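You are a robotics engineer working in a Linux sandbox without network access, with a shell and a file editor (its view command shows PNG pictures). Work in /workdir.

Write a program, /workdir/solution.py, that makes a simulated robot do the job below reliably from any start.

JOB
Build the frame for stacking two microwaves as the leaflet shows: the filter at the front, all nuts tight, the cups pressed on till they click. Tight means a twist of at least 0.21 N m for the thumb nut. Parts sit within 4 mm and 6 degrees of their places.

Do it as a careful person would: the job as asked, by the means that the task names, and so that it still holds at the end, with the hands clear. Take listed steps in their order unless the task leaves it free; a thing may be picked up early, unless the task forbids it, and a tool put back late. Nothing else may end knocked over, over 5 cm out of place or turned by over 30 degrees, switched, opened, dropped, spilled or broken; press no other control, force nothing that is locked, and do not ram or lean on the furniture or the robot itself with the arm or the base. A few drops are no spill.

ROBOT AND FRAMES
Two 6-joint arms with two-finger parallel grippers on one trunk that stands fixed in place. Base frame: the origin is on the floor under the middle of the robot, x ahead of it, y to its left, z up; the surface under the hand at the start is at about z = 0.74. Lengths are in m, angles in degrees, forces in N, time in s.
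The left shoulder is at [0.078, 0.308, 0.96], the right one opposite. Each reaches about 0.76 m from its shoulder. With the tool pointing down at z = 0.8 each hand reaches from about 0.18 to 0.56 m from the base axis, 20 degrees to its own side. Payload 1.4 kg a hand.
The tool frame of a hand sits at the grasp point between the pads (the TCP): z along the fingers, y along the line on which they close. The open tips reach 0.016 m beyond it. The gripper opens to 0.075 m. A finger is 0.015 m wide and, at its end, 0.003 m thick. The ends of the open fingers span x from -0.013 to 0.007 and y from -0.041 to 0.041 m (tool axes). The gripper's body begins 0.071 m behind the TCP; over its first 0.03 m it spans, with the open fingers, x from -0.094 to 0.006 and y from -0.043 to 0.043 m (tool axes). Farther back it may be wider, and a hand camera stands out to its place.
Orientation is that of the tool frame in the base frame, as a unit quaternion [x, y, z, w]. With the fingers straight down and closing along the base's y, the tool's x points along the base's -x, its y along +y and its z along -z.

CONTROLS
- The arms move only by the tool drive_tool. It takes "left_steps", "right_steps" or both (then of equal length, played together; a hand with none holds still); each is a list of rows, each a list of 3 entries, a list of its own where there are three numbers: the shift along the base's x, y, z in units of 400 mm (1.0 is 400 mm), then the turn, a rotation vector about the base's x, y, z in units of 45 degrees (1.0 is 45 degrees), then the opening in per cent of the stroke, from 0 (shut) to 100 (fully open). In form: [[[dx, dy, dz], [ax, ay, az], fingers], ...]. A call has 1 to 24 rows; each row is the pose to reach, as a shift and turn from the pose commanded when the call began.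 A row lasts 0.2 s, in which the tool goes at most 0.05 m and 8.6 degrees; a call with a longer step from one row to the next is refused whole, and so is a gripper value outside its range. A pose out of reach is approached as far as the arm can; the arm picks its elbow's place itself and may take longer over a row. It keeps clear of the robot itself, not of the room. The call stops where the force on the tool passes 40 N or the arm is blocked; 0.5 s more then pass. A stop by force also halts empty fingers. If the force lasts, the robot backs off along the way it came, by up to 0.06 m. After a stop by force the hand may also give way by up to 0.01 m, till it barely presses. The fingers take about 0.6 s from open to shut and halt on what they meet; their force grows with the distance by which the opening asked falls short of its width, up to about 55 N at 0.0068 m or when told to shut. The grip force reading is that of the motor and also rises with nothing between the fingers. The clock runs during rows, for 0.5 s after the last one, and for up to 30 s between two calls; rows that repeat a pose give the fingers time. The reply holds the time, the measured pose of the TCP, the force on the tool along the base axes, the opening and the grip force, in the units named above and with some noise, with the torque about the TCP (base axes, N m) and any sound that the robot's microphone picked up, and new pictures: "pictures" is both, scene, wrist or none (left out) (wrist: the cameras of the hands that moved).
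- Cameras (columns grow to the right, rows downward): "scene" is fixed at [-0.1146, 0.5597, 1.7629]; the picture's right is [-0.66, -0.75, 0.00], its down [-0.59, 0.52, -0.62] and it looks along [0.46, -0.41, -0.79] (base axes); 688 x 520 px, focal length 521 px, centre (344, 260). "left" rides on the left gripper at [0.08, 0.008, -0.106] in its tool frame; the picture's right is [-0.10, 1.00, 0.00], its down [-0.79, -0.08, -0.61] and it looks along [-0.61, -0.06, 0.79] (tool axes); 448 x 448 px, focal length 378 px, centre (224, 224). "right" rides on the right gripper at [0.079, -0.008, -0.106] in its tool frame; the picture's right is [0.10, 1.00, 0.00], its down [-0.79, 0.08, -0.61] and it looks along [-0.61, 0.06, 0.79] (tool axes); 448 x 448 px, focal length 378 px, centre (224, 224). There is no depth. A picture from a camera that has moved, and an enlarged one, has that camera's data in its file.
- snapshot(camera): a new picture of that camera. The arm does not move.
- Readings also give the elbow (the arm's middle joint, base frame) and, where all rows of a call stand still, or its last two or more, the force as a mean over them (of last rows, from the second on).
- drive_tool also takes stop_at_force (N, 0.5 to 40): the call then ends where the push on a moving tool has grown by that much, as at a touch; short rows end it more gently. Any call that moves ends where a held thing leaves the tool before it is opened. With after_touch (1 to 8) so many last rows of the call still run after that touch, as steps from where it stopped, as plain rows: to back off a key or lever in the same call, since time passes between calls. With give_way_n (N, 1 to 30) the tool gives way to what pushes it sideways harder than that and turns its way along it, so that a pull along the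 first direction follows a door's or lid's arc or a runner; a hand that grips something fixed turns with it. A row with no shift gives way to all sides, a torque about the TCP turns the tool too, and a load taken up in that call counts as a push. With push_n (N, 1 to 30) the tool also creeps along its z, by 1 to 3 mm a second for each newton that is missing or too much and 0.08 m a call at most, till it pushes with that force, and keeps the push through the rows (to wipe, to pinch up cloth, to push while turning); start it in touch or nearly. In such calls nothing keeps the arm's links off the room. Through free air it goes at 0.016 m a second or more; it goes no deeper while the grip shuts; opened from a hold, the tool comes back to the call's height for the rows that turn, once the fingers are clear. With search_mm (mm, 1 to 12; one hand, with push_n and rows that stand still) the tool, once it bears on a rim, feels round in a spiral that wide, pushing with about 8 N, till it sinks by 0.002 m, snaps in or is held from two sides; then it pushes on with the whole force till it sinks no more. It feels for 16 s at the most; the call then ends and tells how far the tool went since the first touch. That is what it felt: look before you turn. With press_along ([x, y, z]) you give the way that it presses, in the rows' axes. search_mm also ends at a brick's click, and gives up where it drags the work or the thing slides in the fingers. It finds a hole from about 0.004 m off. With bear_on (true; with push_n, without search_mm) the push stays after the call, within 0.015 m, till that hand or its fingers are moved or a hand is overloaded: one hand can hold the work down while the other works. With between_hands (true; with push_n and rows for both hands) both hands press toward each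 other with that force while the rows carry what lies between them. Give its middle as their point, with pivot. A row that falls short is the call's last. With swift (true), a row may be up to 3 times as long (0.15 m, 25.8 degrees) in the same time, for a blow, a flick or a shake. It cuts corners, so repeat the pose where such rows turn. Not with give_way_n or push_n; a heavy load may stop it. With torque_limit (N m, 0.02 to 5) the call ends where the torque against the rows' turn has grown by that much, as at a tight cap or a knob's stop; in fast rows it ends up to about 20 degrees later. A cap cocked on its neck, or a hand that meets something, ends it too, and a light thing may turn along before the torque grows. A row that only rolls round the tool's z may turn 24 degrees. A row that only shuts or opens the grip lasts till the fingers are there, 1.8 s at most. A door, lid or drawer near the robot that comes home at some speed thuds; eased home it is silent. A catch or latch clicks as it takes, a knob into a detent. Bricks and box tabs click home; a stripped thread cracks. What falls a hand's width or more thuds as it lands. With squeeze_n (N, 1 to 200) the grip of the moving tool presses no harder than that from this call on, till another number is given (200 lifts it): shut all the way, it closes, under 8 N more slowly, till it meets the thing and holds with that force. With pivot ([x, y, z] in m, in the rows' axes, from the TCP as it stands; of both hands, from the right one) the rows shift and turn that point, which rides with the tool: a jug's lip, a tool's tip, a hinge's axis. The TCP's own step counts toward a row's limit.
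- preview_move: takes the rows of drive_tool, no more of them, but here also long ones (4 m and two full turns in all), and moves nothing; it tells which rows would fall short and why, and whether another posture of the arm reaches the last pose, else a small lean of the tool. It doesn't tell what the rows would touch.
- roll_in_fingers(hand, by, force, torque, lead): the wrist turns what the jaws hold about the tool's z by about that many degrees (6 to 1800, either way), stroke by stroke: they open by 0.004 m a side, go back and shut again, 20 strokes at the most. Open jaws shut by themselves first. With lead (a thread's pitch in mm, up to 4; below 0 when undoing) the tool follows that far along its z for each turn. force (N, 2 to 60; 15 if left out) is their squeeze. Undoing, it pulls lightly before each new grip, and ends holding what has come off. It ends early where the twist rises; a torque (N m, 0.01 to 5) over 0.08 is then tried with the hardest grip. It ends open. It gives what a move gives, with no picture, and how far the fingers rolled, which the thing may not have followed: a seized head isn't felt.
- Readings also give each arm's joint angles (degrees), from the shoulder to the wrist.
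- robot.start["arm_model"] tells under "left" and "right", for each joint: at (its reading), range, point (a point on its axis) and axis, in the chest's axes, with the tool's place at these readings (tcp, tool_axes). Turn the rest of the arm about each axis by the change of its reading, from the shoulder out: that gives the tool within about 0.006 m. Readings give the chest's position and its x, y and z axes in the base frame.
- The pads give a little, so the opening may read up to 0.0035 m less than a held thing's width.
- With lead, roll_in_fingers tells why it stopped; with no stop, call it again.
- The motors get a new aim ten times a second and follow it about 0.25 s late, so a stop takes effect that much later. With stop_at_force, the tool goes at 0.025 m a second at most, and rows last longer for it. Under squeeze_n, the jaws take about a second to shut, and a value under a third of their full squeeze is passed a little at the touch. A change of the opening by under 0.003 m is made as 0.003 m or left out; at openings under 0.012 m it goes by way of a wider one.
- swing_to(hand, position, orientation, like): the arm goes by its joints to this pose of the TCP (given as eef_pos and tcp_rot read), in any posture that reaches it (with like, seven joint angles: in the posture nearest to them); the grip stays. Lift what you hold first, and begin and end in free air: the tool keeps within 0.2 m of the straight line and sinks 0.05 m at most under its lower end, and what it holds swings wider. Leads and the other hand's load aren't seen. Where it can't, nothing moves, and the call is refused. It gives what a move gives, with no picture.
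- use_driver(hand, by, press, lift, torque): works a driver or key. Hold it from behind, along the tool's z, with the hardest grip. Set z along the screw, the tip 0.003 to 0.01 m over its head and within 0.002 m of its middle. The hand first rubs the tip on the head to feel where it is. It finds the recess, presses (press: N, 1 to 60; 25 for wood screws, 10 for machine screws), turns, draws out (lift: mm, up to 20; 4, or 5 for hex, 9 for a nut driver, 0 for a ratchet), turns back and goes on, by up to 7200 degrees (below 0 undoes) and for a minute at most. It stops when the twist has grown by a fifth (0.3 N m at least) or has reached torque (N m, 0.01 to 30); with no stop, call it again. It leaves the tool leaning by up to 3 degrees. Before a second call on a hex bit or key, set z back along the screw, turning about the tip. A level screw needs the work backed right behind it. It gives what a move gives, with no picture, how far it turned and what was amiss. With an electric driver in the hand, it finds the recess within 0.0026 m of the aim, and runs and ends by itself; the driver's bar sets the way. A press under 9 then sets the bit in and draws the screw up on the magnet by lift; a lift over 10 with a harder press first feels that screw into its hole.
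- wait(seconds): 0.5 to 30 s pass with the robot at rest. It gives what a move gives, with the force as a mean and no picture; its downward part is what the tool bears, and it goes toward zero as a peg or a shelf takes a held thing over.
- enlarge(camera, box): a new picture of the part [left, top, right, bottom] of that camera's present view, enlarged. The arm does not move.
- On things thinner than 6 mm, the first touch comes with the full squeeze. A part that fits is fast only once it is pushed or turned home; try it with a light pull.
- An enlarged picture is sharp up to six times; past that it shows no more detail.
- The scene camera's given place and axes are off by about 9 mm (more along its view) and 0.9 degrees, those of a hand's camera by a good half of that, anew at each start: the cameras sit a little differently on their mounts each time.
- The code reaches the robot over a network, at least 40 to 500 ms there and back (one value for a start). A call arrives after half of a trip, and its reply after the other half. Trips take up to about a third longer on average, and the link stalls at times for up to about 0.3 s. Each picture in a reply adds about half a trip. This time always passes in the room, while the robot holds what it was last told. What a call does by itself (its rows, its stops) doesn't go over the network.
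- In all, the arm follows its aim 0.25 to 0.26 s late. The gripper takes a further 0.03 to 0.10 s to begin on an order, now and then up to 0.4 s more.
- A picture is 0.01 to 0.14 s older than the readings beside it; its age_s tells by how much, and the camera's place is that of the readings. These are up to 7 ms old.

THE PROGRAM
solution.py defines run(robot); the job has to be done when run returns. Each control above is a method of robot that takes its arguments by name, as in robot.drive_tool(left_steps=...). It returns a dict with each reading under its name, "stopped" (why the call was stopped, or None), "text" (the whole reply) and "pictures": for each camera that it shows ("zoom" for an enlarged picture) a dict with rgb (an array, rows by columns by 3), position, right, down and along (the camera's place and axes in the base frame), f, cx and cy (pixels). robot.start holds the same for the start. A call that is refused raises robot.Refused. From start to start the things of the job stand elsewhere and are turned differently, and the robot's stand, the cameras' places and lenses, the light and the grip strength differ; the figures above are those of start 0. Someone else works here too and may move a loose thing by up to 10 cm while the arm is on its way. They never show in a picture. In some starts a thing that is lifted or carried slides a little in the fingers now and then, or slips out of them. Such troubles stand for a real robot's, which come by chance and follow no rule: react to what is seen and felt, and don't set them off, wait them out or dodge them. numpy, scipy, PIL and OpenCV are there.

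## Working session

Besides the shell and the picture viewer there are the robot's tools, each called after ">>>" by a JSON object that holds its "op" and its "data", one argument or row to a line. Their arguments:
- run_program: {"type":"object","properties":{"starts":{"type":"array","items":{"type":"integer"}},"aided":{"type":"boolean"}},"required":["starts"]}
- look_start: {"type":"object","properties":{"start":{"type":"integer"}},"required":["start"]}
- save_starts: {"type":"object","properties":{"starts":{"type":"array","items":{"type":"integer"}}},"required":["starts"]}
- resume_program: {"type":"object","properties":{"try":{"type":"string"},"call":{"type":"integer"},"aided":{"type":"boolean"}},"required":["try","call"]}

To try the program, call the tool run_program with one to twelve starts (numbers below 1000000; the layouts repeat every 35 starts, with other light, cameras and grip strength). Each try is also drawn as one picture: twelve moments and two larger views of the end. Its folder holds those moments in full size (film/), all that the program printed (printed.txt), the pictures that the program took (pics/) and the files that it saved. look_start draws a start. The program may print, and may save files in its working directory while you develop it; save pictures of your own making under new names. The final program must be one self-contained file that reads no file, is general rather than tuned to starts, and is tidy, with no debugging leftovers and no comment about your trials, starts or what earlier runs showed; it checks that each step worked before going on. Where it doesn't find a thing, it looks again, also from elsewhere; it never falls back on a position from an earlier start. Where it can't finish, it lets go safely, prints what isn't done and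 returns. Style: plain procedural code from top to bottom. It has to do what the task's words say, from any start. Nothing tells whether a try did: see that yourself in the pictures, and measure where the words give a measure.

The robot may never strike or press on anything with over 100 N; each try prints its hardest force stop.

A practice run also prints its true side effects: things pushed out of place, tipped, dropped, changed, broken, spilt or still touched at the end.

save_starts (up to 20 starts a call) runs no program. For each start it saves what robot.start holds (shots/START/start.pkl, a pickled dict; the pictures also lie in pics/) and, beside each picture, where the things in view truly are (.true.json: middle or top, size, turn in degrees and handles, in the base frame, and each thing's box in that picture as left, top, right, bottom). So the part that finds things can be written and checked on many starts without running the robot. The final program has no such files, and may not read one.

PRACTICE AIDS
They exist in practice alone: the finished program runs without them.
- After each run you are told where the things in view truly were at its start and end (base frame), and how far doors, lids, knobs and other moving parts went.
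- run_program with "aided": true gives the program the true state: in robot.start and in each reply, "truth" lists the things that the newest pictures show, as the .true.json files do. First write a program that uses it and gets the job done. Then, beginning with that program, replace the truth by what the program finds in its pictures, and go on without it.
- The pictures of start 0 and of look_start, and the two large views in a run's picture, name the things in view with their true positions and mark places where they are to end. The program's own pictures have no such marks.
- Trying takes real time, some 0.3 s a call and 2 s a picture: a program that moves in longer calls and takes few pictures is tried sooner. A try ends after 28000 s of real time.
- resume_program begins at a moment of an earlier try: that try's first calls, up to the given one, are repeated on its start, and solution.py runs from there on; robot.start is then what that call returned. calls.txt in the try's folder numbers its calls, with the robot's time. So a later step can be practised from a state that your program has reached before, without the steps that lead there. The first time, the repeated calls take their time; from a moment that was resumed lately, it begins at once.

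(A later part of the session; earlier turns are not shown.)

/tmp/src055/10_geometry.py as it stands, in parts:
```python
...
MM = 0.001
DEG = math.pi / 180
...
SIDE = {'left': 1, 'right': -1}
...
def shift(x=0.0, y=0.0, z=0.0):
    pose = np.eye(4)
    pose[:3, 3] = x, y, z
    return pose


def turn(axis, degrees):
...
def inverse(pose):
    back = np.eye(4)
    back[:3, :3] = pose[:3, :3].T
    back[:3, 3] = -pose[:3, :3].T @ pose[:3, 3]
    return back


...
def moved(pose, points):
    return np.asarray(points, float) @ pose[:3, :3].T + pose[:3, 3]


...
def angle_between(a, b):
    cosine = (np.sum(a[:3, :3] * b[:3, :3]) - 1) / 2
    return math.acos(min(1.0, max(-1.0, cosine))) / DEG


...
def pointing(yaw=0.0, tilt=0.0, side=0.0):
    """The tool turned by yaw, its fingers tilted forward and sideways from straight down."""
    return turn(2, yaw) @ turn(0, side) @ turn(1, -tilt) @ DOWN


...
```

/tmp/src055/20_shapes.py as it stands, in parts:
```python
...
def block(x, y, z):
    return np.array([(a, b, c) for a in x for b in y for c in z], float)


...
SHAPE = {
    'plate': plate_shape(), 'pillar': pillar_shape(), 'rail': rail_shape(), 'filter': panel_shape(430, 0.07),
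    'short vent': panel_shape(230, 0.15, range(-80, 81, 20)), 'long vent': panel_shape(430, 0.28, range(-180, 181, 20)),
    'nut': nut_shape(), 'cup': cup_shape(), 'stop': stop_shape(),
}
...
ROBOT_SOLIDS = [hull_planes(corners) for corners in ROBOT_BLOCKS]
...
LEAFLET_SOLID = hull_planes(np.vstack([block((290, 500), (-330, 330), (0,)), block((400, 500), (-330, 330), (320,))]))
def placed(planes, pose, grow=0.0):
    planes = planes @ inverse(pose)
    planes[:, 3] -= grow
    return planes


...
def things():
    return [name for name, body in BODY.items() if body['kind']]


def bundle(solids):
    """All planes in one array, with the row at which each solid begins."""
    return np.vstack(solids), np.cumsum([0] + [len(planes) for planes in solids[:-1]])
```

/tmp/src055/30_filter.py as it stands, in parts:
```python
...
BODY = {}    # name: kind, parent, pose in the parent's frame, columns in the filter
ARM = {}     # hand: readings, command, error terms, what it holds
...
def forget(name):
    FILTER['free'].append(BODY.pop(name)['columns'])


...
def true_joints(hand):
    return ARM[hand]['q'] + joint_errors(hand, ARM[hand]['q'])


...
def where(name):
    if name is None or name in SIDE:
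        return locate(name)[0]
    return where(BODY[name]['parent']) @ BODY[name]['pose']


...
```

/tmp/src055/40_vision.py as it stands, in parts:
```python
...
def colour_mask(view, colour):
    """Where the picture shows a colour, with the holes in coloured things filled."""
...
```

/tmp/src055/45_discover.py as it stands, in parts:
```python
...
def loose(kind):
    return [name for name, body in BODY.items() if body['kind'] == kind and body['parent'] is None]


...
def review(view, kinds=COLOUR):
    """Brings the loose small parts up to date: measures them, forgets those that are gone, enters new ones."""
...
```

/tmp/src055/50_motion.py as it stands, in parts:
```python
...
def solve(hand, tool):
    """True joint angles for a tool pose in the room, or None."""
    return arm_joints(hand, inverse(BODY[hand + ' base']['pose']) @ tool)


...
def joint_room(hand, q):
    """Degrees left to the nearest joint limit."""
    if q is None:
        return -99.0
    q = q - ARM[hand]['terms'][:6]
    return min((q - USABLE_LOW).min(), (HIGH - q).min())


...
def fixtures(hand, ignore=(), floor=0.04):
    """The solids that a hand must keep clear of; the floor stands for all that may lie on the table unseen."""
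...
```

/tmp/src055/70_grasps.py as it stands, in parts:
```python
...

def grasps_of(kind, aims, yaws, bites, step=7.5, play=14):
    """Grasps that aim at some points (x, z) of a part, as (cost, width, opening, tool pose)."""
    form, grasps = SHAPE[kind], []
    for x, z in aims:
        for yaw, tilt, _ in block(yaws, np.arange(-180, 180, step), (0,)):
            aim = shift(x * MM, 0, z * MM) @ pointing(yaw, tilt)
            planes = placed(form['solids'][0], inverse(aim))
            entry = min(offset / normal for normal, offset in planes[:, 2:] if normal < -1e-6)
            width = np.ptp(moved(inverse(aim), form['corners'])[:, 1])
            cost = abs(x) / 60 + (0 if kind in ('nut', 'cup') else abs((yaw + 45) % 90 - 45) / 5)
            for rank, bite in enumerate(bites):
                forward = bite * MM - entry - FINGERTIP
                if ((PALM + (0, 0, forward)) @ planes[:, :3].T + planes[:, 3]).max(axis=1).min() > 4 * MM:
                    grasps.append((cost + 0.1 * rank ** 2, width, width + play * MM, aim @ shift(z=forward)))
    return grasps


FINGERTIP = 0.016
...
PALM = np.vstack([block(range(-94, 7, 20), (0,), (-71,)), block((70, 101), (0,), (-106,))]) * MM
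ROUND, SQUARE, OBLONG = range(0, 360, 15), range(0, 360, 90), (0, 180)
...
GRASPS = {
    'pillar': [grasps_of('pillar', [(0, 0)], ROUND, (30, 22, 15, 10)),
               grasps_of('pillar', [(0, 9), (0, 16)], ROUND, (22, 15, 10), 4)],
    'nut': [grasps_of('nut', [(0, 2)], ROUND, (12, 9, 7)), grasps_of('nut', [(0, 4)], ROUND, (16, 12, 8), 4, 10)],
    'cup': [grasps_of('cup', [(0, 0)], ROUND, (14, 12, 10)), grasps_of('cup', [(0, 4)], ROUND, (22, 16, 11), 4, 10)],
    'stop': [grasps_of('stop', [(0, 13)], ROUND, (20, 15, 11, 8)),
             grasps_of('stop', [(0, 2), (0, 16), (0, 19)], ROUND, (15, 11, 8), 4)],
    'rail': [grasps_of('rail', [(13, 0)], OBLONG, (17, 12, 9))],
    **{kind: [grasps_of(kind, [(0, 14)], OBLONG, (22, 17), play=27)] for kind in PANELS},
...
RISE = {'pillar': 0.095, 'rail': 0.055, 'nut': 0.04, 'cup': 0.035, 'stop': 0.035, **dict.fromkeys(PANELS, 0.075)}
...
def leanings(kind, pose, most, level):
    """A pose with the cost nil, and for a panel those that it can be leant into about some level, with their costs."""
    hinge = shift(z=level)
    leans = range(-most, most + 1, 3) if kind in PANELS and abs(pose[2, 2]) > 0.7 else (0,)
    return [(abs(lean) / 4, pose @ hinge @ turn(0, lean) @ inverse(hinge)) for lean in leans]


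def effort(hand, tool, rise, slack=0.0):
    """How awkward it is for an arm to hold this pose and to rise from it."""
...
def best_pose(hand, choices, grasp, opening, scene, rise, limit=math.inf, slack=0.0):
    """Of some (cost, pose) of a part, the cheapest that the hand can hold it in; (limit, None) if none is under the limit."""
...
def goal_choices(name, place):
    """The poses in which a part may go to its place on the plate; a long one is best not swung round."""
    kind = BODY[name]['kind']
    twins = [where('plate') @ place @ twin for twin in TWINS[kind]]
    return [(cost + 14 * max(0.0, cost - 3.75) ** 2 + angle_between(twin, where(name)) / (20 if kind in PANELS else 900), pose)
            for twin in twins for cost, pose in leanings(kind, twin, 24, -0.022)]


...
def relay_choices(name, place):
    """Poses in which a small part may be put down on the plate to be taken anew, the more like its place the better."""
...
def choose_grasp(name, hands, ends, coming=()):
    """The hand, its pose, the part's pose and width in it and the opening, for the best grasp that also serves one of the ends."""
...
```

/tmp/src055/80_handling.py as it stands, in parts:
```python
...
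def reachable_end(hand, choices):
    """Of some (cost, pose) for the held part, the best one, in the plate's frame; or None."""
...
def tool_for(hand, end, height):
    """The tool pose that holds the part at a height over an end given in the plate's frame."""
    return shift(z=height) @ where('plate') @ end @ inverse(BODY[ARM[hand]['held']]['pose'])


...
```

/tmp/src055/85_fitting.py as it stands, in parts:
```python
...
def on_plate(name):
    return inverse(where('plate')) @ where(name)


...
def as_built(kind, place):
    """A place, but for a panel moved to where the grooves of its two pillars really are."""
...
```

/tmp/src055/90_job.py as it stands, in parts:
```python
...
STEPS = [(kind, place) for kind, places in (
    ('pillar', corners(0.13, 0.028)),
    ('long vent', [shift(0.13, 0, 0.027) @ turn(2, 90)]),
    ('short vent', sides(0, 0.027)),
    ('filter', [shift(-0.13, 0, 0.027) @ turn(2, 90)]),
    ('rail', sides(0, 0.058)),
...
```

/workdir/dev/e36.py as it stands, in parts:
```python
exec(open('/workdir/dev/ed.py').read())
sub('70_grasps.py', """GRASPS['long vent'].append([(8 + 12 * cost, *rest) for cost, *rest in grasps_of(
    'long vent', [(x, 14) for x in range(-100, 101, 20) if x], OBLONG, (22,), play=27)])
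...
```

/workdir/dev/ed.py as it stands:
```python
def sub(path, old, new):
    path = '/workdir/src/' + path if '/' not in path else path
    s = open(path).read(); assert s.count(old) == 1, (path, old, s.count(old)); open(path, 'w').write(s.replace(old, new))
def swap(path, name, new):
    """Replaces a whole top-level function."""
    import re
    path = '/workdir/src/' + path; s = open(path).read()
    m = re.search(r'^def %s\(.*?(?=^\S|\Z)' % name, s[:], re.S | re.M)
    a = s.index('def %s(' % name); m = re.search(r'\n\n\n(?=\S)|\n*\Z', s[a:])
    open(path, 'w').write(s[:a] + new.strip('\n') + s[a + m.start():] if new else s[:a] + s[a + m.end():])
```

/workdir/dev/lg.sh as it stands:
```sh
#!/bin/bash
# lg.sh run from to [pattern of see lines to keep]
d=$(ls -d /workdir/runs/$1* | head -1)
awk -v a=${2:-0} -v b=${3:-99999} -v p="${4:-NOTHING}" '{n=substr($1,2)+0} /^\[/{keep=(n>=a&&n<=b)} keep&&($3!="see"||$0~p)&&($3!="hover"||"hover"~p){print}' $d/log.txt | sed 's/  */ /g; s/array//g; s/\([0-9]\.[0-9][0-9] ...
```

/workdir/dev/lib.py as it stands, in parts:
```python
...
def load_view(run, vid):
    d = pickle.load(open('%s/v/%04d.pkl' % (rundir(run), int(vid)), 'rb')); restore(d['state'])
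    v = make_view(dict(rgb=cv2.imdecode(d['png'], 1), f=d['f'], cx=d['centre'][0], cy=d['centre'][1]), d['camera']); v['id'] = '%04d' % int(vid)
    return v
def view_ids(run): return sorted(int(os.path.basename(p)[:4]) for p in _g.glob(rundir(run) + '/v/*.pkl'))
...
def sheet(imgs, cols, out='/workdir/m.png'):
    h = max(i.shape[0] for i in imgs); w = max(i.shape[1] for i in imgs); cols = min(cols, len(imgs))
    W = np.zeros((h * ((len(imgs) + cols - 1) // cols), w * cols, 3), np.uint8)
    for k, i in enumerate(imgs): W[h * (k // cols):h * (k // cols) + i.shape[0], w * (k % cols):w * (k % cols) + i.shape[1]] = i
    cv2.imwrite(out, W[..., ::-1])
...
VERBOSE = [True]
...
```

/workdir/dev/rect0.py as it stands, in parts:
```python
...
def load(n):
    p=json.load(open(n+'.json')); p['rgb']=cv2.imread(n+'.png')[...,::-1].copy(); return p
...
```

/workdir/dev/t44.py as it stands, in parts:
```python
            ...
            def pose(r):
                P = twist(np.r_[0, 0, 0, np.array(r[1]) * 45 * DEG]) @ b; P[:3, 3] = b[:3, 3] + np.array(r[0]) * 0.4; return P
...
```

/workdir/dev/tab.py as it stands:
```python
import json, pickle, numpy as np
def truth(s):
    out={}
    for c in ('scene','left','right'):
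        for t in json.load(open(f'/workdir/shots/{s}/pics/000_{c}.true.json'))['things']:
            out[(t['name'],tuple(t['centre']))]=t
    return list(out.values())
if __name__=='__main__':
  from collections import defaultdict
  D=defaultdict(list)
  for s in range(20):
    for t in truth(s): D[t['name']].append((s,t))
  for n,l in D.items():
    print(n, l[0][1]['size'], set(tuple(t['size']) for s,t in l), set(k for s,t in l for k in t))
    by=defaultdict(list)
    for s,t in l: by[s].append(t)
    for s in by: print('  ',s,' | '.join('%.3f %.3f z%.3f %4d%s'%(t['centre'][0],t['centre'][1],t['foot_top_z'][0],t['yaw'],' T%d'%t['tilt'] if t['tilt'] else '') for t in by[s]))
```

View /workdir/m.png

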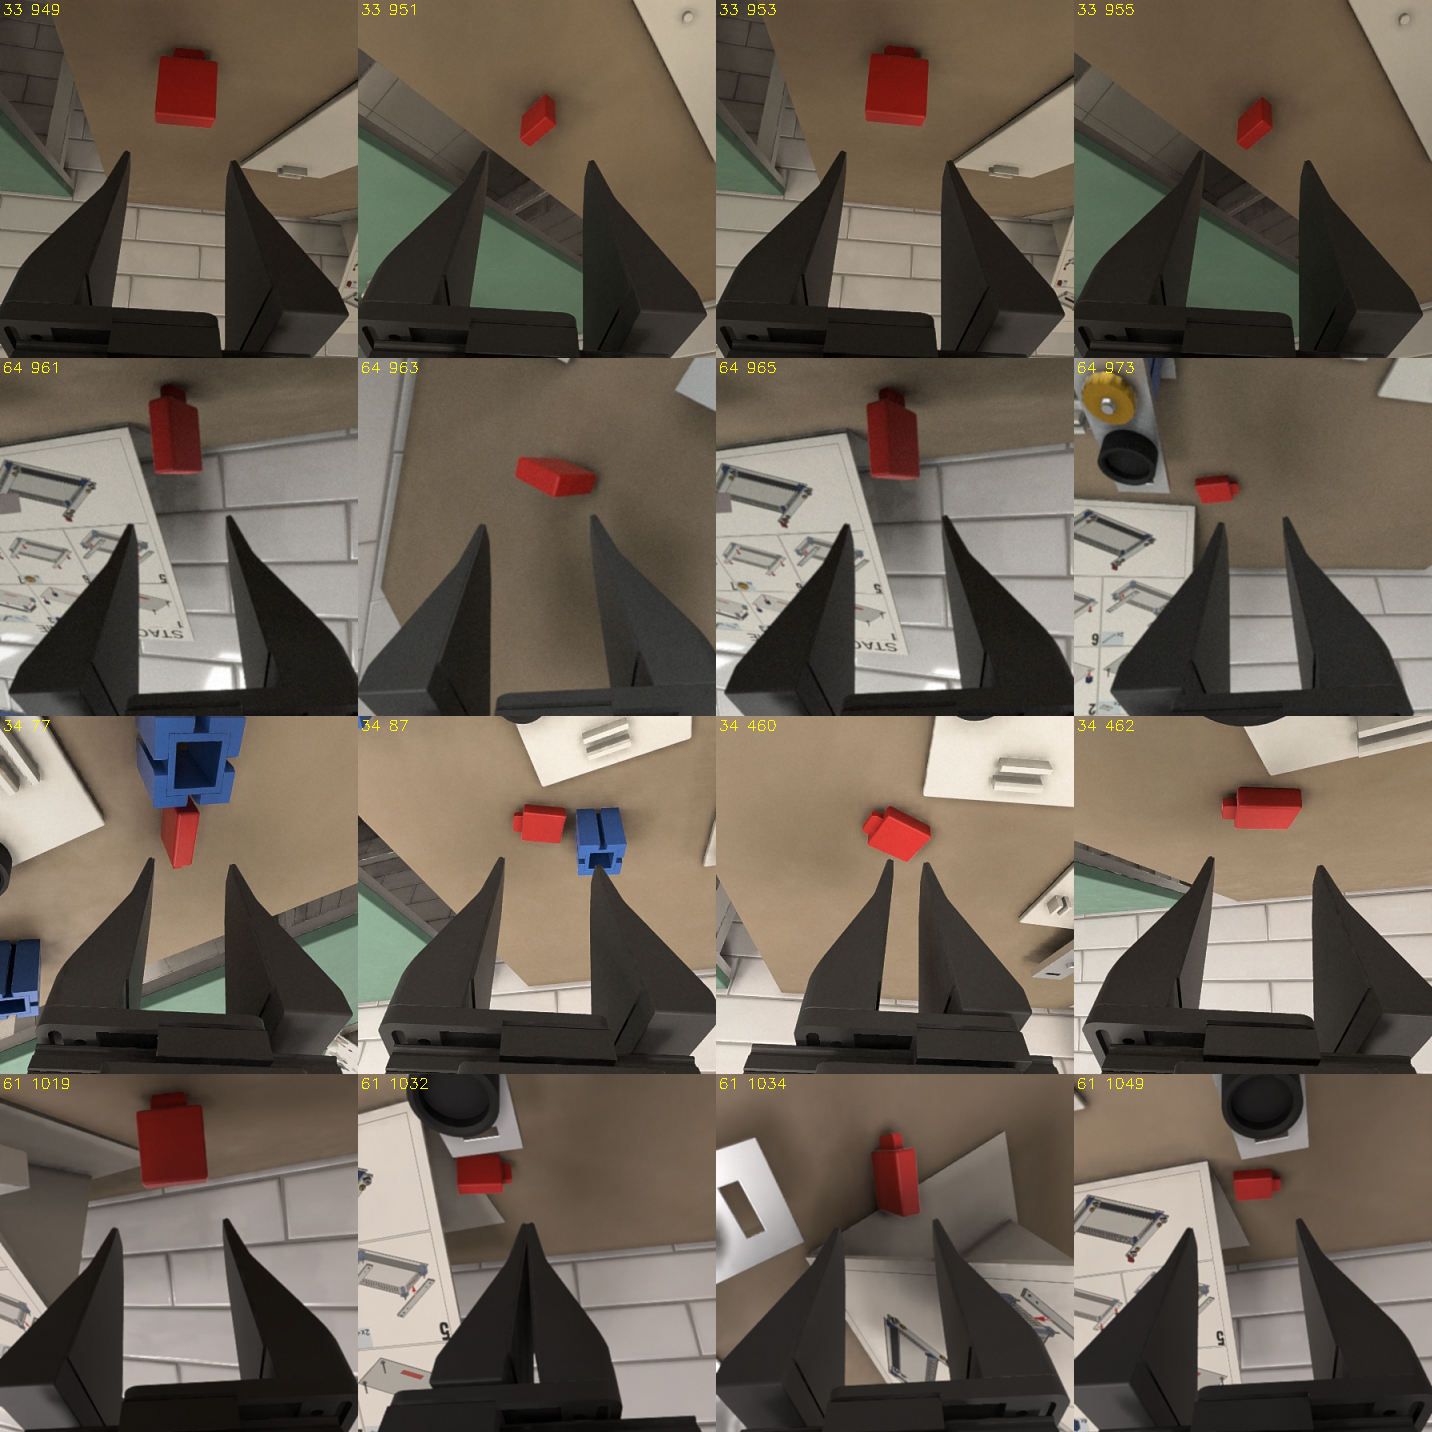

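```bash
cd /workdir; grep -n "def colour_mask" -A22 src/40_vision.py; grep -n "def make_view" -A22 src/40_vision.py; sed -n 150,175p src/45_discover.py; cat > dev/t71.py <<'EOF'
exec(open('/workdir/dev/lib.py').read())
for run,i,pts in (('055_start33',949,[(235,110),(235,153)]),('055_start33',951,[(225,150),(235,135),(215,170)]),('055_start64',965,[(225,100)]),('055_start61',1019,[(215,100)])):
    v=load_view(run,i); m=colour_mask(v,'red'); print(run,i,m.sum(),[ (v['rgb'][y,x].tolist(), cv2.cvtColor(np.ascontiguousarray(v['rgb']),cv2.COLOR_RGB2HSV)[y,x].tolist(), float(m[y,x])) for x,y in pts], [k for k in v])
EOF
python3 dev/t71.py; ls runs/055_start82/ck runs/055_start59/ck runs/055_start34/ck | tr '\n' ' '; bash dev/lg.sh 055_start82 268 300 vent | head -40; echo; bash dev/lg.sh 055_start55 195 235 vent | head -30; grep -h "grasp long\|draw out\|lifted" runs/055_start{32,34,55,82,31}/log.txt | grep -A2 "grasp long" | cut -c1-190
```

```text
247:def colour_mask(view, colour):
248-    """Where the picture shows a colour, with the holes in coloured things filled."""
249-    if colour not in view:
250-        red, green, blue = np.moveaxis(cv2.GaussianBlur(view['rgb'].astype(np.float32), (0, 0), 0.8) + 4, 2, 0)
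251-        masks = dict(red=(red > 2.1 * green) & (red > 2.1 * blue) & (green < 1.35 * blue) & (red > 50),
252-                     blue=(blue > 1.45 * red) & (blue > 1.2 * green) & (blue > 24),
253-                     orange=(red > 0.97 * green) & (green > 1.44 * blue) & (red > 50),
254-                     black=np.maximum(red, np.maximum(green, blue)) < max(62, 0.48 * np.median(red[:len(red) // 3])))
255-        mask = cv2.morphologyEx(np.uint8(masks[colour]), cv2.MORPH_CLOSE, np.ones((5, 5), np.uint8))
256-        if colour == 'blue':
257-            mask |= cv2.morphologyEx(mask, cv2.MORPH_CLOSE, np.ones((21, 21), np.uint8)) & (blue + 8 > red)
258-        if colour != 'black':
259-            cv2.drawContours(mask, cv2.findContours(mask, cv2.RETR_EXTERNAL, cv2.CHAIN_APPROX_SIMPLE)[0], -1, 1, -1)
260-        view[colour] = np.float32(mask)
261-    return view[colour]
262-
263-
264-def on_level(view, pixels, height):
265-    """The points of a level plane that some pixels show."""
266-    camera = where(view['camera'])
267-    pixels = np.atleast_2d(pixels)
268-    rays = np.c_[(pixels - view['centre']) / view['f'], np.ones(len(pixels))] @ camera[:3, :3].T
269-    return camera[:3, 3] + rays * (height - camera[2, 3]) / np.minimum(rays[:, 2:], -1e-3)
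8:def make_view(picture, camera):
9-    """Edges are found in the picture's tones, but placed in linear light, where blur does not shift them."""
10-    rgb = picture['rgb']
11-    return dict(camera=camera, rgb=rgb, f=picture['f'], centre=np.array([picture['cx'], picture['cy']]),
12-                size=np.array(rgb.shape[1::-1]), tones=opponent(rgb), light=opponent(((rgb + 14.0) / 269) ** 2.4))
13-
14-
15-def project(view, points):
16-    """Pixels of points given in the camera's frame."""
17-    return points[..., :2] / np.maximum(points[..., 2:], MM) * view['f'] + view['centre']
18-
19-
20-def in_picture(view, points, border=4):
21-    pixels = project(view, points)
22-    return (points[..., 2] > 0.02) & np.all((pixels > border) & (pixels < view['size'] - border), axis=-1)
23-
24-
25-def hidden(eye, points, solids, slack=0.0):
26-    """Which points have a solid between them and the eye, more than the slack before them."""
27-    planes, starts = bundle(solids)
28-    near = planes[:, :3] @ eye + planes[:, 3]
29-    far = points @ planes[:, :3].T + planes[:, 3]
30-    cut = near / (near - far + 1e-12)
            if colour_share(view, name, where(name))[1] > 0.6:
                sight(view, name, support=0.45)
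                if colour_share(view, name, where(name))[0] < 0.7:
                    forget(name)
        discover(view, kind, False)
        if not all_known(kind):
            discover(view, kind, True)


# ---------------------------------------------------------------- finding the rails and panels by their edges

def evidence_in(view):
    """What a view tells for and against edges, by direction and pixel, with its straight lines and dark places."""
    grid = np.dstack(np.meshgrid(*map(np.arange, view['size']))) + np.float32(0.5)
    near = 1 / (1 + np.sum((edge_map(view) - grid) ** 2, axis=3, dtype=np.float32) / 6)
    coarse = grid[4::8, 4::8]
    clear = in_sight(view, on_level(view, coarse.reshape(-1, 2), TABLE + 0.04)).reshape(coarse.shape[:2])
    clear = cv2.erode(cv2.resize(np.float32(clear), view['size']), np.ones((7, 7)), borderValue=0)
    lines = cv2.HoughLinesP(view['contours'] * np.uint8(clear), 1, DEG / 2, 35, minLineLength=45, maxLineGap=4)
    return dict(edges=np.float16([(layer - cv2.blur(layer, (31, 31)) - 0.12) * clear for layer in near]),
                dark=(colour_mask(view, 'black') - 0.5) * clear, pose=where(view['camera']),
                lines=[[on_level(view, ends.reshape(2, 2) + 0.5, level) for level in (0, 1e-3)]
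                       for ends in (lines if lines is not None else ())],
                **{key: view[key] for key in ('f', 'centre', 'size')})


055_start33 949 1487.0 [([111, 21, 14], [2, 223, 111], 0.0), ([136, 43, 37], [2, 186, 136], 1.0)] ['camera', 'rgb', 'f', 'centre', 'size', 'tones', 'light', 'id', 'red']
055_start33 951 1688.0 [([138, 33, 25], [2, 209, 138], 1.0), ([112, 23, 14], [3, 223, 112], 1.0), ([155, 38, 30], [2, 206, 155], 1.0)] ['camera', 'rgb', 'f', 'centre', 'size', 'tones', 'light', 'id', 'red']
055_start64 965 5396.0 [([75, 24, 21], [2, 184, 75], 1.0)] ['camera', 'rgb', 'f', 'centre', 'size', 'tones', 'light', 'id', 'red']
055_start61 1019 8388.0 [([93, 21, 17], [2, 208, 93], 1.0)] ['camera', 'rgb', 'f', 'centre', 'size', 'tones', 'light', 'id', 'red']
runs/055_start34/ck: 0074_t1470_1_pillar.pkl 0114_t2790_2_pillar.pkl 0134_t3172_3_pillar.pkl 0161_t3740_4_pillar.pkl 0181_t4132_5_long_vent.pkl 0251_t5246_6_short_vent.pkl 0308_t6545_7_short_vent.pkl 0363_t7533_8_filter.pkl 0414_t8740_9_rail.pkl 0455_t9741_10_rail.pkl 0511_t11152_11_nut.pkl 0609_t14049_12_nut.pkl 0677_t15700_13_nut.pkl 0820_t19614_14_nut.pkl 0890_t21601_15_cup.pkl 0926_t22334_16_cup.pkl 0961_t23083_17_cup.pkl 0994_t23759_18_cup.pkl 1027_t24399_19_stop.pkl 1051_t24860_20_stop.pkl  runs/055_start59/ck: 0074_t1711_1_pillar.pkl 0135_t3125_2_pillar.pkl 0157_t3611_3_pillar.pkl 0191_t4389_4_pillar.pkl 0212_t4867_5_long_vent.pkl 0270_t6049_6_short_vent.pkl 0317_t7072_7_short_vent.pkl 0366_t8124_8_filter.pkl  runs/055_start82/ck: 0074_t1417_1_pillar.pkl 0100_t2132_2_pillar.pkl 0121_t2537_3_pillar.pkl 0197_t4388_4_pillar.pkl 0221_t4862_5_long_vent.pkl 0432_t7795_6_short_vent.pkl 0484_t8758_7_short_vent.pkl [269 566s] see 0269 right long vent 1 OK sup 0.89 n 409 sur 2.5 (1.79 -0.61 1.14 | -0.45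 -0.28 0.35) rank 1
[269 566s] at [[9.4, 4.8, 52.1], [1.8, 4.7, 53.5]] [ 2.1 -0.1 -0.6]
[269 566s] beyond -4.2
[269 566s] steer [-7.5 -1.3] [52.1 53.5]
[270 567s] steer [-4.8 0.9] [52.1 53.1]
[271 568s] steer [-5.1 0.7] [52.3 53.7]
[272 569s] steer [-4.4 -0.3] [51.8 52.2]
[273 570s] steer [-3.4 -0.7] [52.3 52.2]
[274 571s] steer [-3. -0.8] [52.2 52. ]
[277 574s] see 0277 right long vent 1 OK sup 0.88 n 420 sur 2.7 (-0.61 -0.37 -0.21 | -0.05 0.19 0.01) rank 0
[277 574s] at [[-1.6, 4.1, 49.8], [-0.1, 4.1, 51.5]] [-4.4 0.8 -1.9]
[277 574s] beyond -3.5
[277 574s] steer [3.4 0.5] [49.8 51.5]
[278 575s] steer [ 2.5 -0.2] [50. 51.7]
[279 576s] steer [2.9 0.2] [49.3 52.1]
[280 577s] steer [1.7 0.3] [47.5 51.5]
[281 578s] steer [-0.2 -1.2] [48.5 51.7]
[282 579s] steer [-0.5 -0.8] [45.8 51.6]
[284 581s] see 0284 right long vent 1 OK sup 0.89 n 415 sur 1.9 (-0.01 0.46 -1.16 | 0.26 -0.14 -0.22) rank 1
[284 581s] at [[1.6, 4.9, 43.9], [1.8, 4.9, 51.0]] [ 3.3 -0.9 -1.3]
[285 583s] SETBACK a long vent does not go in
[287 587s] see 0287 left long vent 1 OK sup 1.00 n 115 sur 0.0 (-0.01 -0.17 0.04 | -0.28 -0.05 -0.01) rank 0
[289 589s] see 0289 right long vent 1 OK sup 0.83 n 410 sur 2.9 (-3.01 -1.18 -0.09 | -0.01 0.25 -0.07) rank 1
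[291 593s] see 0291 right long vent 1 OK sup 0.85 n 404 sur 1.7 (2.36 0.41 0.78 | -0.13 0.26 0.01) rank 1
[293 596s] see 0293 left long vent 1 OK sup 1.00 n 114 sur 0.0 (-0.03 -0.04 -0.01 | -0.29 -0.06 -0.01) rank 0
[294 597s] see 0294 right long vent 1 OK sup 0.88 n 401 sur 2.8 (-1.13 0.41 -0.00 | -0.05 -0.05 -0.11) rank 0
[294 597s] at [[4.3, -3.8, 81.6], [5.7, -4.1, 66.9]] [-0.3 0.1 -1.3]
[295 599s] beyond -2.5
[295 599s] steer [ 2. -0.5] [63.8 49.9]
[297 602s] see 0297 right long vent 1 OK sup 0.88 n 413 sur 2.4 (-0.65 0.38 0.13 | 0.15 -0.04 -0.05) rank 0
[297 602s] at [[-0.2, -2.0, 61.1], [1.0, -2.3, 46.3]] [-1.1 0.5 -2.4]
[299 605s] see 0299 right long vent 1 OK sup 0.86 n 405 sur 1.4 (-0.14 0.14 0.28 | 0.09 0.11 -0.05) rank 0
[299 605s] at [[0.4, -2.3, 61.9], [1.2, -2.5, 46.7]] [ 0.1 -0.8 -1.5]
[299 605s] beyond -3.2
[299 605s] steer [ 1.2 -1. ] [61.9 46.7]

[195 434s] see 0195 right long vent 1 OK sup 0.91 n 346 sur 0.8 (-2.17 -0.28 0.75 | 0.82 0.20 0.12) rank 1
[195 434s] grasp long vent 1 34 46.2 ('right', 'steep 58', 3, 'lean 48', ([-39., 0., 54.]), ([ 25., 81., 39., 4., 72., -72.]))
[199 440s] closed long vent 1 2.2 of 3.0 52.9 (-1.07 8.51 0.39 | -1.98 0.25 0.28)
[199 440s] draw out 0.11 0.03 0.35 [-0.72 0.00 0. ]
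[201 446s] lifted [ -9.02 -6.95 -36.83] [-71.36 4.15 3.30] [-0.5 0.2 -3.3]
[202 447s] see 0202 right long vent 1 OK sup 0.92 n 131 sur 0.0 (0.84 -0.01 -4.99 | 0.20 -3.39 -0.11) rank 0
[204 452s] see 0204 right long vent 1 OK sup 0.98 n 129 sur 0.0 (0.72 0.49 -4.65 | -0.55 -2.90 -0.47) rank 0
[206 456s] see 0206 left long vent 1 OK sup 0.91 n 447 sur 3.8 (3.55 0.91 -7.20 | 0.23 -1.54 -0.22) rank 0
[208 464s] see 0208 left long vent 1 OK sup 0.92 n 387 sur 2.9 (0.32 -0.52 -0.11 | 0.12 0.28 0.18) rank 0
[210 467s] see 0210 right long vent 1 OK sup 0.98 n 128 sur 0.0 (-0.21 -0.15 -0.32 | -0.34 -0.06 -0.07) rank 0
[211 468s] see 0211 left long vent 1 OK sup 0.92 n 394 sur 2.8 (0.13 0.32 -0.84 | 0.22 0.01 0.04) rank 0
[211 468s] at [[3.2, 2.6, 62.0], [2.7, 2.3, 77.6]] [ 5. 1.2 -2. ]
[213 473s] beyond -1.5
[213 473s] steer [-0.1 0.6] [53.2 69.5]
[215 476s] see 0215 left long vent 1 OK sup 0.90 n 415 sur 2.0 (-0.15 -0.46 0.49 | -0.02 -0.02 0.04) rank 0
[215 476s] at [[0.4, 1.4, 46.8], [1.5, 1.1, 63.4]] [ 3.1 0.3 -2.2]
[217 479s] see 0217 left long vent 1 OK sup 0.89 n 414 sur 2.3 (0.01 -0.14 0.19 | 0.00 0.11 0.09) rank 0
[217 479s] at [[0.1, 1.3, 44.3], [1.2, 0.9, 60.5]] [-2.1 -0.5 -0.7]
[217 479s] beyond 1.0
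[218 481s] beyond 0.5
[222 489s] see 0222 left long vent 1 OK sup 0.91 n 420 sur 1.4 (0.28 -0.34 -0.17 | -0.07 -0.06 -0.02) rank 0
[223 492s] beyond 0.3
[224 493s] beyond 0.1
[225 494s] beyond -0.1
[226 496s] steer [-1. 0.7] [42.5 58.8]
[227 497s] steer [-1. 0.7] [42.5 58.8]
[228 498s] steer [-0.8 -0.2] [42.5 58.7]
[230 501s] see 0230 left long vent 1 OK sup 0.92 n 417 sur 1.6 (0.50 0.01 0.23 | -0.02 -0.13 -0.02) rank 0
[230 501s] at [[1.6, -1.9, 43.3], [1.6, -2.0, 52.7]] [-4.4 -0.4 -2. ]
[230 501s] beyond -1.9
[169 384s] grasp long vent 1 34 25.4 ('left', 'steep 41', 3, 'lean 39', array([-4.,  0., 23.]), array([ 12.,  74.,  48.,  18.,  89., 105.]))
[171 390s] grasp long vent 1 34 25.1 ('left', 'steep 42', 3, 'lean 39', array([-4.,  0., 23.]), array([ 12.,  74.,  49.,  17.,  88., 105.]))
[176 401s] draw out 0.08800000000000001 0.035 0.27999999999999997 [-0.6252 -0.1003  0.    ]
[178 406s] lifted [ -8.0824   6.2696 -35.2454] [-42.8768 -14.1799  11.3802] [-0.6  0.5 -3.2]
--
[186 424s] grasp long vent 1 34 16.3 ('left', 'steep 44', 3, 'lean 42', array([-4.,  0., 23.]), array([18., 76., 44., 17., 82., 98.]))
[188 429s] grasp long vent 1 34 16.2 ('left', 'steep 44', 3, 'lean 42', array([-4.,  0., 23.]), array([18., 76., 44., 16., 82., 98.]))
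[192 436s] draw out 0.11 0.035 0.35 [-0.6746  0.0834  0.    ]
[194 441s] lifted [ -7.497    3.2584 -30.7544] [-57.8235   1.7871  20.5317] [ 2.3 -0.3 -3.3]
--
[192 424s] grasp long vent 1 34 45.1 ('right', 'steep 59', 3, 'lean 48', array([-39.,   0.,  54.]), array([ 25.,  81.,  40.,   2.,  73., -72.]))
[195 434s] grasp long vent 1 34 46.2 ('right', 'steep 58', 3, 'lean 48', array([-39.,   0.,  54.]), array([ 25.,  81.,  39.,   4.,  72., -72.]))
[199 440s] draw out 0.11 0.035 0.35 [-0.7276  0.008   0.    ]
[201 446s] lifted [ -9.022   -6.9583 -36.8353] [-71.3684   4.1573   3.3098] [-0.5  0.2 -3.3]
--
[226 497s] grasp long vent 1 34 16.1 ('left', 'steep 44', 3, 'lean 42', array([-4.,  0., 23.]), array([ 15.,  73.,  50.,  14.,  84., 100.]))
[228 502s] grasp long vent 1 34 14.8 ('left', 'steep 42', 3, 'lean 36', array([-4.,  0., 23.]), array([ 15.,  75.,  45.,  19.,  83., 100.]))
[234 513s] draw out 0.11 0.035 0.35 [-0.6478  0.0192  0.    ]
[236 518s] lifted [ -4.8096   4.5684 -21.6299] [-54.8959  -7.4311  25.3185] [-6.5  2.3 -3.7]
--
[171 380s] grasp long vent 1 34 10.9 ('left', 'steep 38', 3, 'lean 24', array([-7.,  0., 23.]), array([  8.,  73.,  48.,  30.,  65., 102.]))
[173 386s] grasp long vent 1 34 11.1 ('left', 'steep 38', 3, 'lean 24', array([-7.,  0., 23.]), array([  8.,  74.,  46.,  31.,  65., 102.]))
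[178 396s] draw out 0.11 0.035 0.35 [-0.3972 -0.0287  0.    ]
[180 400s] lifted [ -5.7948   3.2802 -28.0318] [-34.4145  -5.7946   5.6545] [-2.3  0.5 -2.1]
```

```bash
cd /workdir; cat > dev/e37.py <<'EOF'
exec(open('/workdir/dev/ed.py').read())
sub('40_vision.py', """        masks = dict(red=(red > 2.1 * green) & (red > 2.1 * blue) & (green < 1.35 * blue) & (red > 50),
""", """        not_orange = (green < 1.35 * blue) | (green - blue < 0.17 * (red - blue))
        masks = dict(red=(red > 2.1 * green) & (red > 2.1 * blue) & not_orange & (red > 50),
""")
swap('70_grasps.py', 'grasps_of', '''
def grasps_of(kind, aims, yaws, bites, step=7.5, play=14, lying=0):
    """Grasps that aim at some points (x, z) of a part, upright or lying by some degrees, as (cost, width, opening, tool pose)."""
    form, grasps = SHAPE[kind], []
    for x, z in aims:
        for yaw, tilt, _ in block(yaws, np.arange(-180, 180, step), (0,)):
            aim = shift(x * MM, 0, z * MM) @ turn(1, lying) @ pointing(yaw, tilt)
            planes = placed(form['solids'][0], inverse(aim))
            entry = min(offset / normal for normal, offset in planes[:, 2:] if normal < -1e-6)
            width = np.ptp(moved(inverse(aim), form['corners'])[:, 1])
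            cost = abs(x) / 60 + (0 if kind in ('nut', 'cup') else abs((yaw + 45) % 90 - 45) / 5)
            for rank, bite in enumerate(bites):
                forward = bite * MM - entry - FINGERTIP
                if ((PALM + (0, 0, forward)) @ planes[:, :3].T + planes[:, 3]).max(axis=1).min() > 4 * MM:
                    grasps.append((cost + 0.1 * rank ** 2, width, width + play * MM, aim @ shift(z=forward)))
    return grasps
''')
sub('70_grasps.py', """             grasps_of('stop', [(0, 2), (0, 16), (0, 19)], ROUND, (15, 11, 8), 4)],
""", """             grasps_of('stop', [(0, 2), (0, 16), (0, 19)], ROUND, (15, 11, 8), 4),
             grasps_of('stop', [(0, 2)], ROUND, (20, 16, 13, 10), 5, lying=90)],
""")
EOF
python3 dev/e37.py; cat > dev/t72.py <<'EOF'
import time
exec(open('/workdir/dev/lib.py').read())
kind,place=STEPS[-1]
for run,i,place in (('055_start34',476,STEPS[-1][1]),('055_start34',1056,STEPS[-1][1]),('055_start61',1053,STEPS[-2][1]),('055_start61',1049,STEPS[-2][1]),('055_start64',973,STEPS[-2][1]),('055_start64',977,STEPS[-2][1])):
    v=load_view(run,min(view_ids(run),key=lambda k:abs(k-i)))
    for n in loose('stop'):
        if (where(n)[1,3]-where('plate')[1,3])*place[1,3]>0.03: forget(n)
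    review(v,['stop'])
    for n in loose('stop'):
        if (where(n)[1,3]-where('plate')[1,3])*place[1,3]>0.03:
            t=time.time(); print(run,i,n,where(n)[:3,3].round(3),where(n)[2,:3].round(2), where(n)[:3,2].round(2))
            c=choose_grasp(n,list(SIDE),relay_choices(n,place)); print('   %.1fs'%(time.time()-t))
for i in (949,953,955):
    v=load_view('055_start33',i)
    for n in loose('stop'): forget(n)
    review(v,['stop']); print([(n,where(n)[:3,3].round(3)) for n in loose('stop')])
EOF
python3 dev/t72.py 2>&1 | cut -c1-210 | grep -v "  see"
```

```text
055_start34 476 stop 1 [ 0.616 -0.554  0.746] [-1. -0.  0.] [0.22 0.98 0.  ]
grasp stop 1 216 14.9 ('right', 'steep 35', 54, 'lean 0', array([-0., -2., 14.]), array([-24.,  67.,  58.,  22.,  92.,   3.]))
   7.4s
055_start34 1056 stop 1 [ 0.615 -0.553  0.746] [-1. -0. -0.] [ 0.22  0.98 -0.  ]
grasp stop 1 216 17.5 ('right', 'steep 45', 49, 'lean 0', array([ 0., -2., 15.]), array([-27.,  60.,  77.,   0.,  81., -10.]))
   7.3s
055_start61 1053 stop 1 [0.77  0.221 0.746] [-1.    0.03 -0.01] [-0.14 -0.99 -0.01]
grasp stop 1 216 inf None
   7.2s
055_start61 1049 stop 1 [0.767 0.224 0.748] [-1.    0.02  0.02] [-0.16 -0.99  0.02]
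grasp stop 1 216 inf None
   7.1s
055_start64 973 stop 2 [0.72  0.396 0.756] [-0.99 -0.05 -0.1 ] [ 0.98  0.16 -0.1 ]
grasp stop 2 144 inf None
   6.8s
055_start64 977 stop 2 [0.732 0.401 0.752] [-0.99  0.02  0.13] [-0.97 -0.2   0.13]
grasp stop 2 144 inf None
   7.0s
[('stop 1', array([ 0.391, -0.67 ,  0.766]))]
[('stop 1', array([ 0.392, -0.67 ,  0.766]))]
[('stop 1', array([ 0.394, -0.67 ,  0.764]))]
```

```bash
cd /workdir; cat > dev/t73.py <<'EOF'
import time, traceback
exec(open('/workdir/dev/lib.py').read())
v=load_view('055_start82',max(i for i in view_ids('055_start82') if i<=505)); hand='right'; name=ARM[hand]['held']; kind,place=STEPS[6]
end=reachable_end(hand,goal_choices(name,place)); print('end',end.round(3), BODY[name]['pose'].round(3))
for h in (0,0.05,0.07,0.075,0.09): print(h, solve(hand,tool_for(hand,end,h)).round(), joint_room(hand,solve(hand,tool_for(hand,end,h))))
print('now',true_joints(hand).round(), where(name)[:3,3].round(3), where(hand)[:3,3].round(3))
print([ (l[:100]) for l in open('/workdir/runs/055_start82/calls.txt').read().splitlines()[496:512]])
v=load_view('055_start59',371); name='filter 1'; kind,place=STEPS[7]; pose=where(name); print(pose.round(3), moved(pose,SHAPE[kind]['corners']).min(0).round(3),moved(pose,SHAPE[kind]['corners']).max(0).round(3), [a['margin'] for a in ARM.values()])
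ends=goal_choices(name,place)
for hand in SIDE:
  scene = bundle(fixtures(hand, [name], 0.008))
  for most in (48,66):
    starts=leanings(kind,pose,most,0.014)
    for x in (0,-80,80,-160,160,-200,200):
      res=[]
      for cost,width,opening,grasp in grasps_of(kind, [(x, 14)], OBLONG, (13,), play=15):
        if (pose@grasp)[2,2]>-0.2: continue
        a,s=best_pose(hand,starts,grasp,opening,scene,0.05)
        b,e=best_pose(hand,ends,grasp,width+0.008,scene,RISE[kind])
        res.append((a+b,a,b,math.atan2(grasp[0,2],-grasp[2,2])/DEG, s is not None and round(angle_between(s,pose)), e is not None and round(math.acos(abs(e[2,2]))/DEG)))
      print(hand,most,x,'best',np.round(min(res),1),'pick %.1f goal %.1f'%(min(r[1] for r in res),min(r[2] for r in res)))
EOF
timeout 170 python3 dev/t73.py 2>&1 | cut -c1-1500
```

```text
end [[ 1.    -0.    -0.     0.   ]
 [-0.     1.    -0.    -0.23 ]
 [-0.    -0.     1.     0.027]
 [ 0.     0.     0.     1.   ]] [[-0.993  0.001 -0.117  0.001]
 [ 0.002  1.    -0.007 -0.001]
 [ 0.117 -0.007 -0.993  0.016]
 [ 0.     0.     0.     1.   ]]
0 [19. 62. 57. 56. 92. 17.] 20.932914244530316
0.05 [19. 59. 50. 65. 92. 17.] 14.703643864214783
0.07 [19. 59. 47. 69. 92. 17.] 10.85049833031551
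0.075 [19. 59. 45. 70. 92. 17.] 9.721283967007693
0.09 [19. 59. 42. 74. 92. 17.] 5.815895242642007
now [19. 57. 47. 70. 92. 17.] [ 0.495 -0.141  0.848] [ 0.494 -0.141  0.864]
['497 904.5 s drive_tool', '498 906.1 s drive_tool', '499 906.9 s drive_tool', '500 909.9 s drive_tool', '501 910.6 s drive_tool', '502 914.9 s drive_tool', '503 915.6 s drive_tool', '504 917.9 s drive_tool', '505 918.6 s drive_tool', '506 920.0 s drive_tool', '507 920.8 s drive_tool', '508 923.0 s drive_tool', '509 923.8 s drive_tool', '510 926.1 s drive_tool', '511 926.9 s drive_tool', '512 928.3 s drive_tool']
[[ 0.006 -1.     0.001  0.167]
 [ 1.     0.006 -0.01  -0.151]
 [ 0.01   0.001  1.     0.772]
 [ 0.     0.     0.     1.   ]] [ 0.164 -0.367  0.746] [0.17  0.064 0.799] [0.004, 0.004]
left 48 0 best [ inf  inf  0.2 -0.   0.   0. ] pick inf goal 0.2
left 48 -80 best [  inf   inf   0.3 -15.    0.    0. ] pick inf goal 0.3
left 48 80 best [ inf  inf  0.2 -0.   0.   0. ] pick inf goal 0.2
left 48 -160 best [  inf   inf   0.8 -30.    0.    0. ] pick inf goal 0.8
left 48 160 best [ inf  inf  0.2 -0.   0.   0. ] pick inf goal 0.2
left 48 -200 best [  inf   inf   1.7 -45.    0.    0. ] pick inf goal 1.7
left 48 200 best [ inf  inf  0.3 -0.   0.   0. ] pick inf goal 0.3
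left 66 0 best [ inf  inf  0.2 -0.   0.   0. ] pick inf goal 0.2
left 66 -80 best [  inf   inf   0.3 -15.    0.    0. ] pick inf goal 0.3
left 66 80 best [ inf  inf  0.2 -0.   0.   0. ] pick inf goal 0.2
left 66 -160 best [  inf   inf   0.8 -30.    0.    0. ] pick inf goal 0.8
left 66 160 best [ inf  inf  0.2 -0.   0.   0. ] pick inf goal 0.2
left 66 -200 best [  inf   inf   1.7 -45.    0.    0. ] pick inf goal 1.7
left 66 200 best [ inf  inf  0.3 -0.   0.   0. ] pick inf goal 0.3
right 48 0 best [inf inf 0.2 0.  0.  0. ] pick inf goal 0.2
right 48 -80 best [inf inf 0.2 0.  0.  0. ] pick inf goal 0.2
right 48 80 best [inf inf 0.2 0.  0.  0. ] pick inf goal 0.2
right 48 -160 best [inf inf 0.2 0.  0.  0. ] pick inf goal 0.2
right 48 160 best [inf inf 0.3 7.5 0.  0. ] pick inf goal 0.3
right 48 -200 best [inf inf 0.5 0.  0.  0. ] pick inf goal 0.5
right 48 200 best [ inf  inf  1.4 37.5  0.   0. ] pick inf goal 1.4
right 66 0 best [inf inf 0.2 0.  0.  0. ] pick inf goal 0.2
right 66 -80 best [inf inf 0.2 0.  0.  0. ] pick inf goal 0.2
right 66 80 best [inf inf 0.2 0.  0.  0. ] pick inf goal 0.2
right 66 -160 best [inf inf 0.2 0.  0.  0. ] pick inf goal 0.2
right 66 160 best [inf inf 0.3 7.5 0.  0. ] pick inf goal 0.3
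right 66 -200 best [inf inf 0.5 0.  0.  0. ] pick inf goal 0.5
right 66 200 best [ inf  inf  1.4 37.5  0.   0. ] pick inf goal 1.4
```

```bash
cd /workdir; cat > dev/t74.py <<'EOF'
import time
exec(open('/workdir/dev/lib.py').read())
v=load_view('055_start82',max(i for i in view_ids('055_start82') if i<=505)); kind,place=STEPS[6]
print(as_built(kind,place).round(3)); print([(n,BODY[n]['parent'],(on_plate(n)[:3,3]/MM).round().tolist(), on_plate(n)[:3,2].round(2).tolist()) for n in things() if BODY[n]['kind']=='pillar'])
kind='stop'
for run,i,place in (('055_start61',1049,STEPS[-2][1]),('055_start64',977,STEPS[-2][1])):
    v=load_view(run,min(view_ids(run),key=lambda k:abs(k-i)))
    for n in loose('stop'):
        if (where(n)[1,3]-where('plate')[1,3])*place[1,3]>0.03: forget(n)
    VERBOSE[0]=False; review(v,['stop'])
    n=[n for n in loose('stop') if (where(n)[1,3]-where('plate')[1,3])*place[1,3]>0.03][0]
    pose=where(n); print(run,pose.round(3)[:3], (on_plate(n)[:3,3]/MM).round())
    hand='left'
    for tag,scene in (('all',bundle(fixtures(hand,[n],0.004))),('floor0',bundle(fixtures(hand,[n],0.0))),('noleaf',bundle([s for k,s in enumerate(fixtures(hand,[n],0.0)) if k!=1])),('table',bundle(fixtures(hand,[n],0.0)[:1])),('none',bundle(ROBOT_SOLIDS))):
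        res=[]
        for tier in (1,2):
            for cost,width,opening,grasp in GRASPS[kind][tier]:
                if (pose@grasp)[2,2]>-0.2 or not effort(hand,pose@grasp,0.05)<99: continue
                a,s=best_pose(hand,[(0,pose)],grasp,opening,scene,0.05)
                if s is not None: res.append((cost+a,tier,width/MM,math.acos(-(pose@grasp)[2,2])/DEG))
        print('  ',tag,len(res),np.round(sorted(res)[:2],1).tolist())
print(LEAFLET_SOLID.round(3))
EOF
timeout 170 python3 dev/t74.py 2>&1 | cut -c1-700; grep -n "LEAFLET_SOLID" src/*.py | head -3;  bash dev/lg.sh 055_start82 186 222 | grep -v FOLLOW | head -24
```

```text
[[ 1.    -0.005  0.     0.   ]
 [ 0.005  1.     0.    -0.23 ]
 [ 0.     0.     1.     0.027]
 [ 0.     0.     0.     1.   ]]
[('pillar 3', 'plate', [131.0, 231.0, 28.0], [-0.0, -0.0, 1.0]), ('pillar 4', 'plate', [-130.0, 231.0, 28.0], [-0.0, -0.01, 1.0]), ('pillar 2', 'plate', [131.0, -229.0, 29.0], [-0.01, -0.0, 1.0]), ('pillar 1', 'plate', [-130.0, -231.0, 28.0], [-0.0, 0.0, 1.0])]
055_start61 [[ 0.019  0.987 -0.159  0.767]
 [-0.017 -0.158 -0.987  0.224]
 [-1.     0.022  0.014  0.748]] [335. 205.   8.]
   all 0 []
   floor0 0 []
   noleaf 0 []
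   table 6 [[3.1, 2.0, 48.6, 51.2], [3.6, 2.0, 48.6, 51.2]]
   none 757 [[2.0, 2.0, 48.6, 51.2], [2.1, 2.0, 48.6, 56.2]]
055_start64 [[-0.121  0.168 -0.978  0.732]
 [-0.064 -0.985 -0.162  0.4  ]
 [-0.991  0.043  0.13   0.752]] [292. 294.  12.]
   all 0 []
   floor0 0 []
   noleaf 0 []
   table 62 [[1.9, 1.0, 35.2, 50.6], [1.9, 1.0, 35.2, 50.6]]
   none 660 [[1.7, 1.0, 35.2, 50.6], [1.7, 1.0, 35.2, 50.6]]
[[-0.946 -0.     0.325  0.274]
 [ 0.    -1.    -0.    -0.33 ]
 [-0.    -0.    -1.     0.   ]
 [-0.    -0.     1.    -0.32 ]
 [ 0.     1.    -0.    -0.33 ]
 [ 1.    -0.    -0.    -0.5  ]]
src/20_shapes.py:158:LEAFLET_SOLID = hull_planes(np.vstack([block((290, 500), (-330, 330), (0,)), block((400, 500), (-330, 330), (320,))]))
src/50_motion.py:104:    return placed(np.vstack([LEAFLET_SOLID, *cuts]), where('plate'))
[186 415s] at [[-0.2, -0.1, 3.8]] [-0.1 -0.6 1.5]
[187 420s] at [[0.1, -0.1, 3.6]] [-2.3 -1. 4.5]
[188 426s] at [[-0.2, -0.1, 3.5]] [-0.5 -1.2 3.5]
[192 431s] SEATED? pillar 2 True [[0.5, 0.2, 4.1]] 0.27
[194 435s] SEATED?? pillar 2 True [[-0.3, 0.2, 4.2]] 0.40
[194 435s] SETBACK a pillar does not sit in its place
[194 435s] SEATED? pillar 2 None [[-0.3, 0.2, 4.2]] 0.40
[196 437s] SEATED?? pillar 2 True [[1.7, -2.3, 3.1]] 0.78
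[197 439s] CHECKPOINT 4 pillar real 984
[197 439s] grasp pillar 1 8 0.9 ('right', 'steep 23', 40, 'lean 0', ([-0., 0., 13.]), ([-30., 60., 64., 40., 75., -41.]))
[199 443s] grasp pillar 1 8 0.8 ('right', 'steep 15', 40, 'lean 0', ([-0., 0., 12.]), ([-28., 66., 51., 52., 81., -40.]))
[204 453s] closed pillar 1 39.7 of 40.0 27.0 (-1.24 0.19 -0.31 | 0.17 -0.15 -0.12)
[205 455s] lifted [-1.27 -0.14 -8.96] [ 0.50 2.42 -24.11] [ 4.4 -3.2 -0.6]
[210 464s] at [[-1.1, -1.8, 16.9]] [ 0.7 0.4 -0.8]
[213 471s] at [[-0.2, -0.0, 8.0]] [-0.8 -0.2 4.4]
[214 476s] at [[-1.4, -0.2, 4.0]] [ 2.8 1.3 -1.5]
[215 478s] at [[-1.4, -0.1, 3.6]] [ 1.5 0.2 -0.2]
[220 485s] SEATED? pillar 1 True [[-1.6, -0.6, 1.0]] 0.29
[221 486s] CHECKPOINT 5 long vent real 1111
```

```bash
cd /workdir; cat > dev/t75.py <<'EOF'
exec(open('/workdir/dev/lib.py').read())
ims=[]
for run,lo,hi in (('055_start82',224,243),('055_start55',190,207)):
    ids=[i for i in view_ids(run) if lo<=i<=hi][-6:]
    for j in ids:
        v=load_view(run,j); im=np.ascontiguousarray(v['rgb']); im=cv2.resize(im,None,fx=0.7,fy=0.7,interpolation=cv2.INTER_AREA)
        cv2.putText(im,'%s %d %s'%(run[-2:],j,v['camera'][0]),(2,14),0,0.5,(255,255,0),1); ims.append(im)
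sheet(ims,4)
EOF
python3 dev/t75.py; python3 - <<'EOF'
import json,glob
for s in (12,20):
    d=json.load(open(glob.glob('/workdir/shots/%d/**/*scene*.true.json'%s, recursive=True)[0]))
    print([(t['name'],t['centre'],t['size']) for t in d if 'rest' in t['name'] or 'long' in t['name'] or 'leaf' in t['name']])
EOF
```

```text
Traceback (most recent call last):
  File "<stdin>", line 4, in <module>
TypeError: string indices must be integers, not 'str'
```

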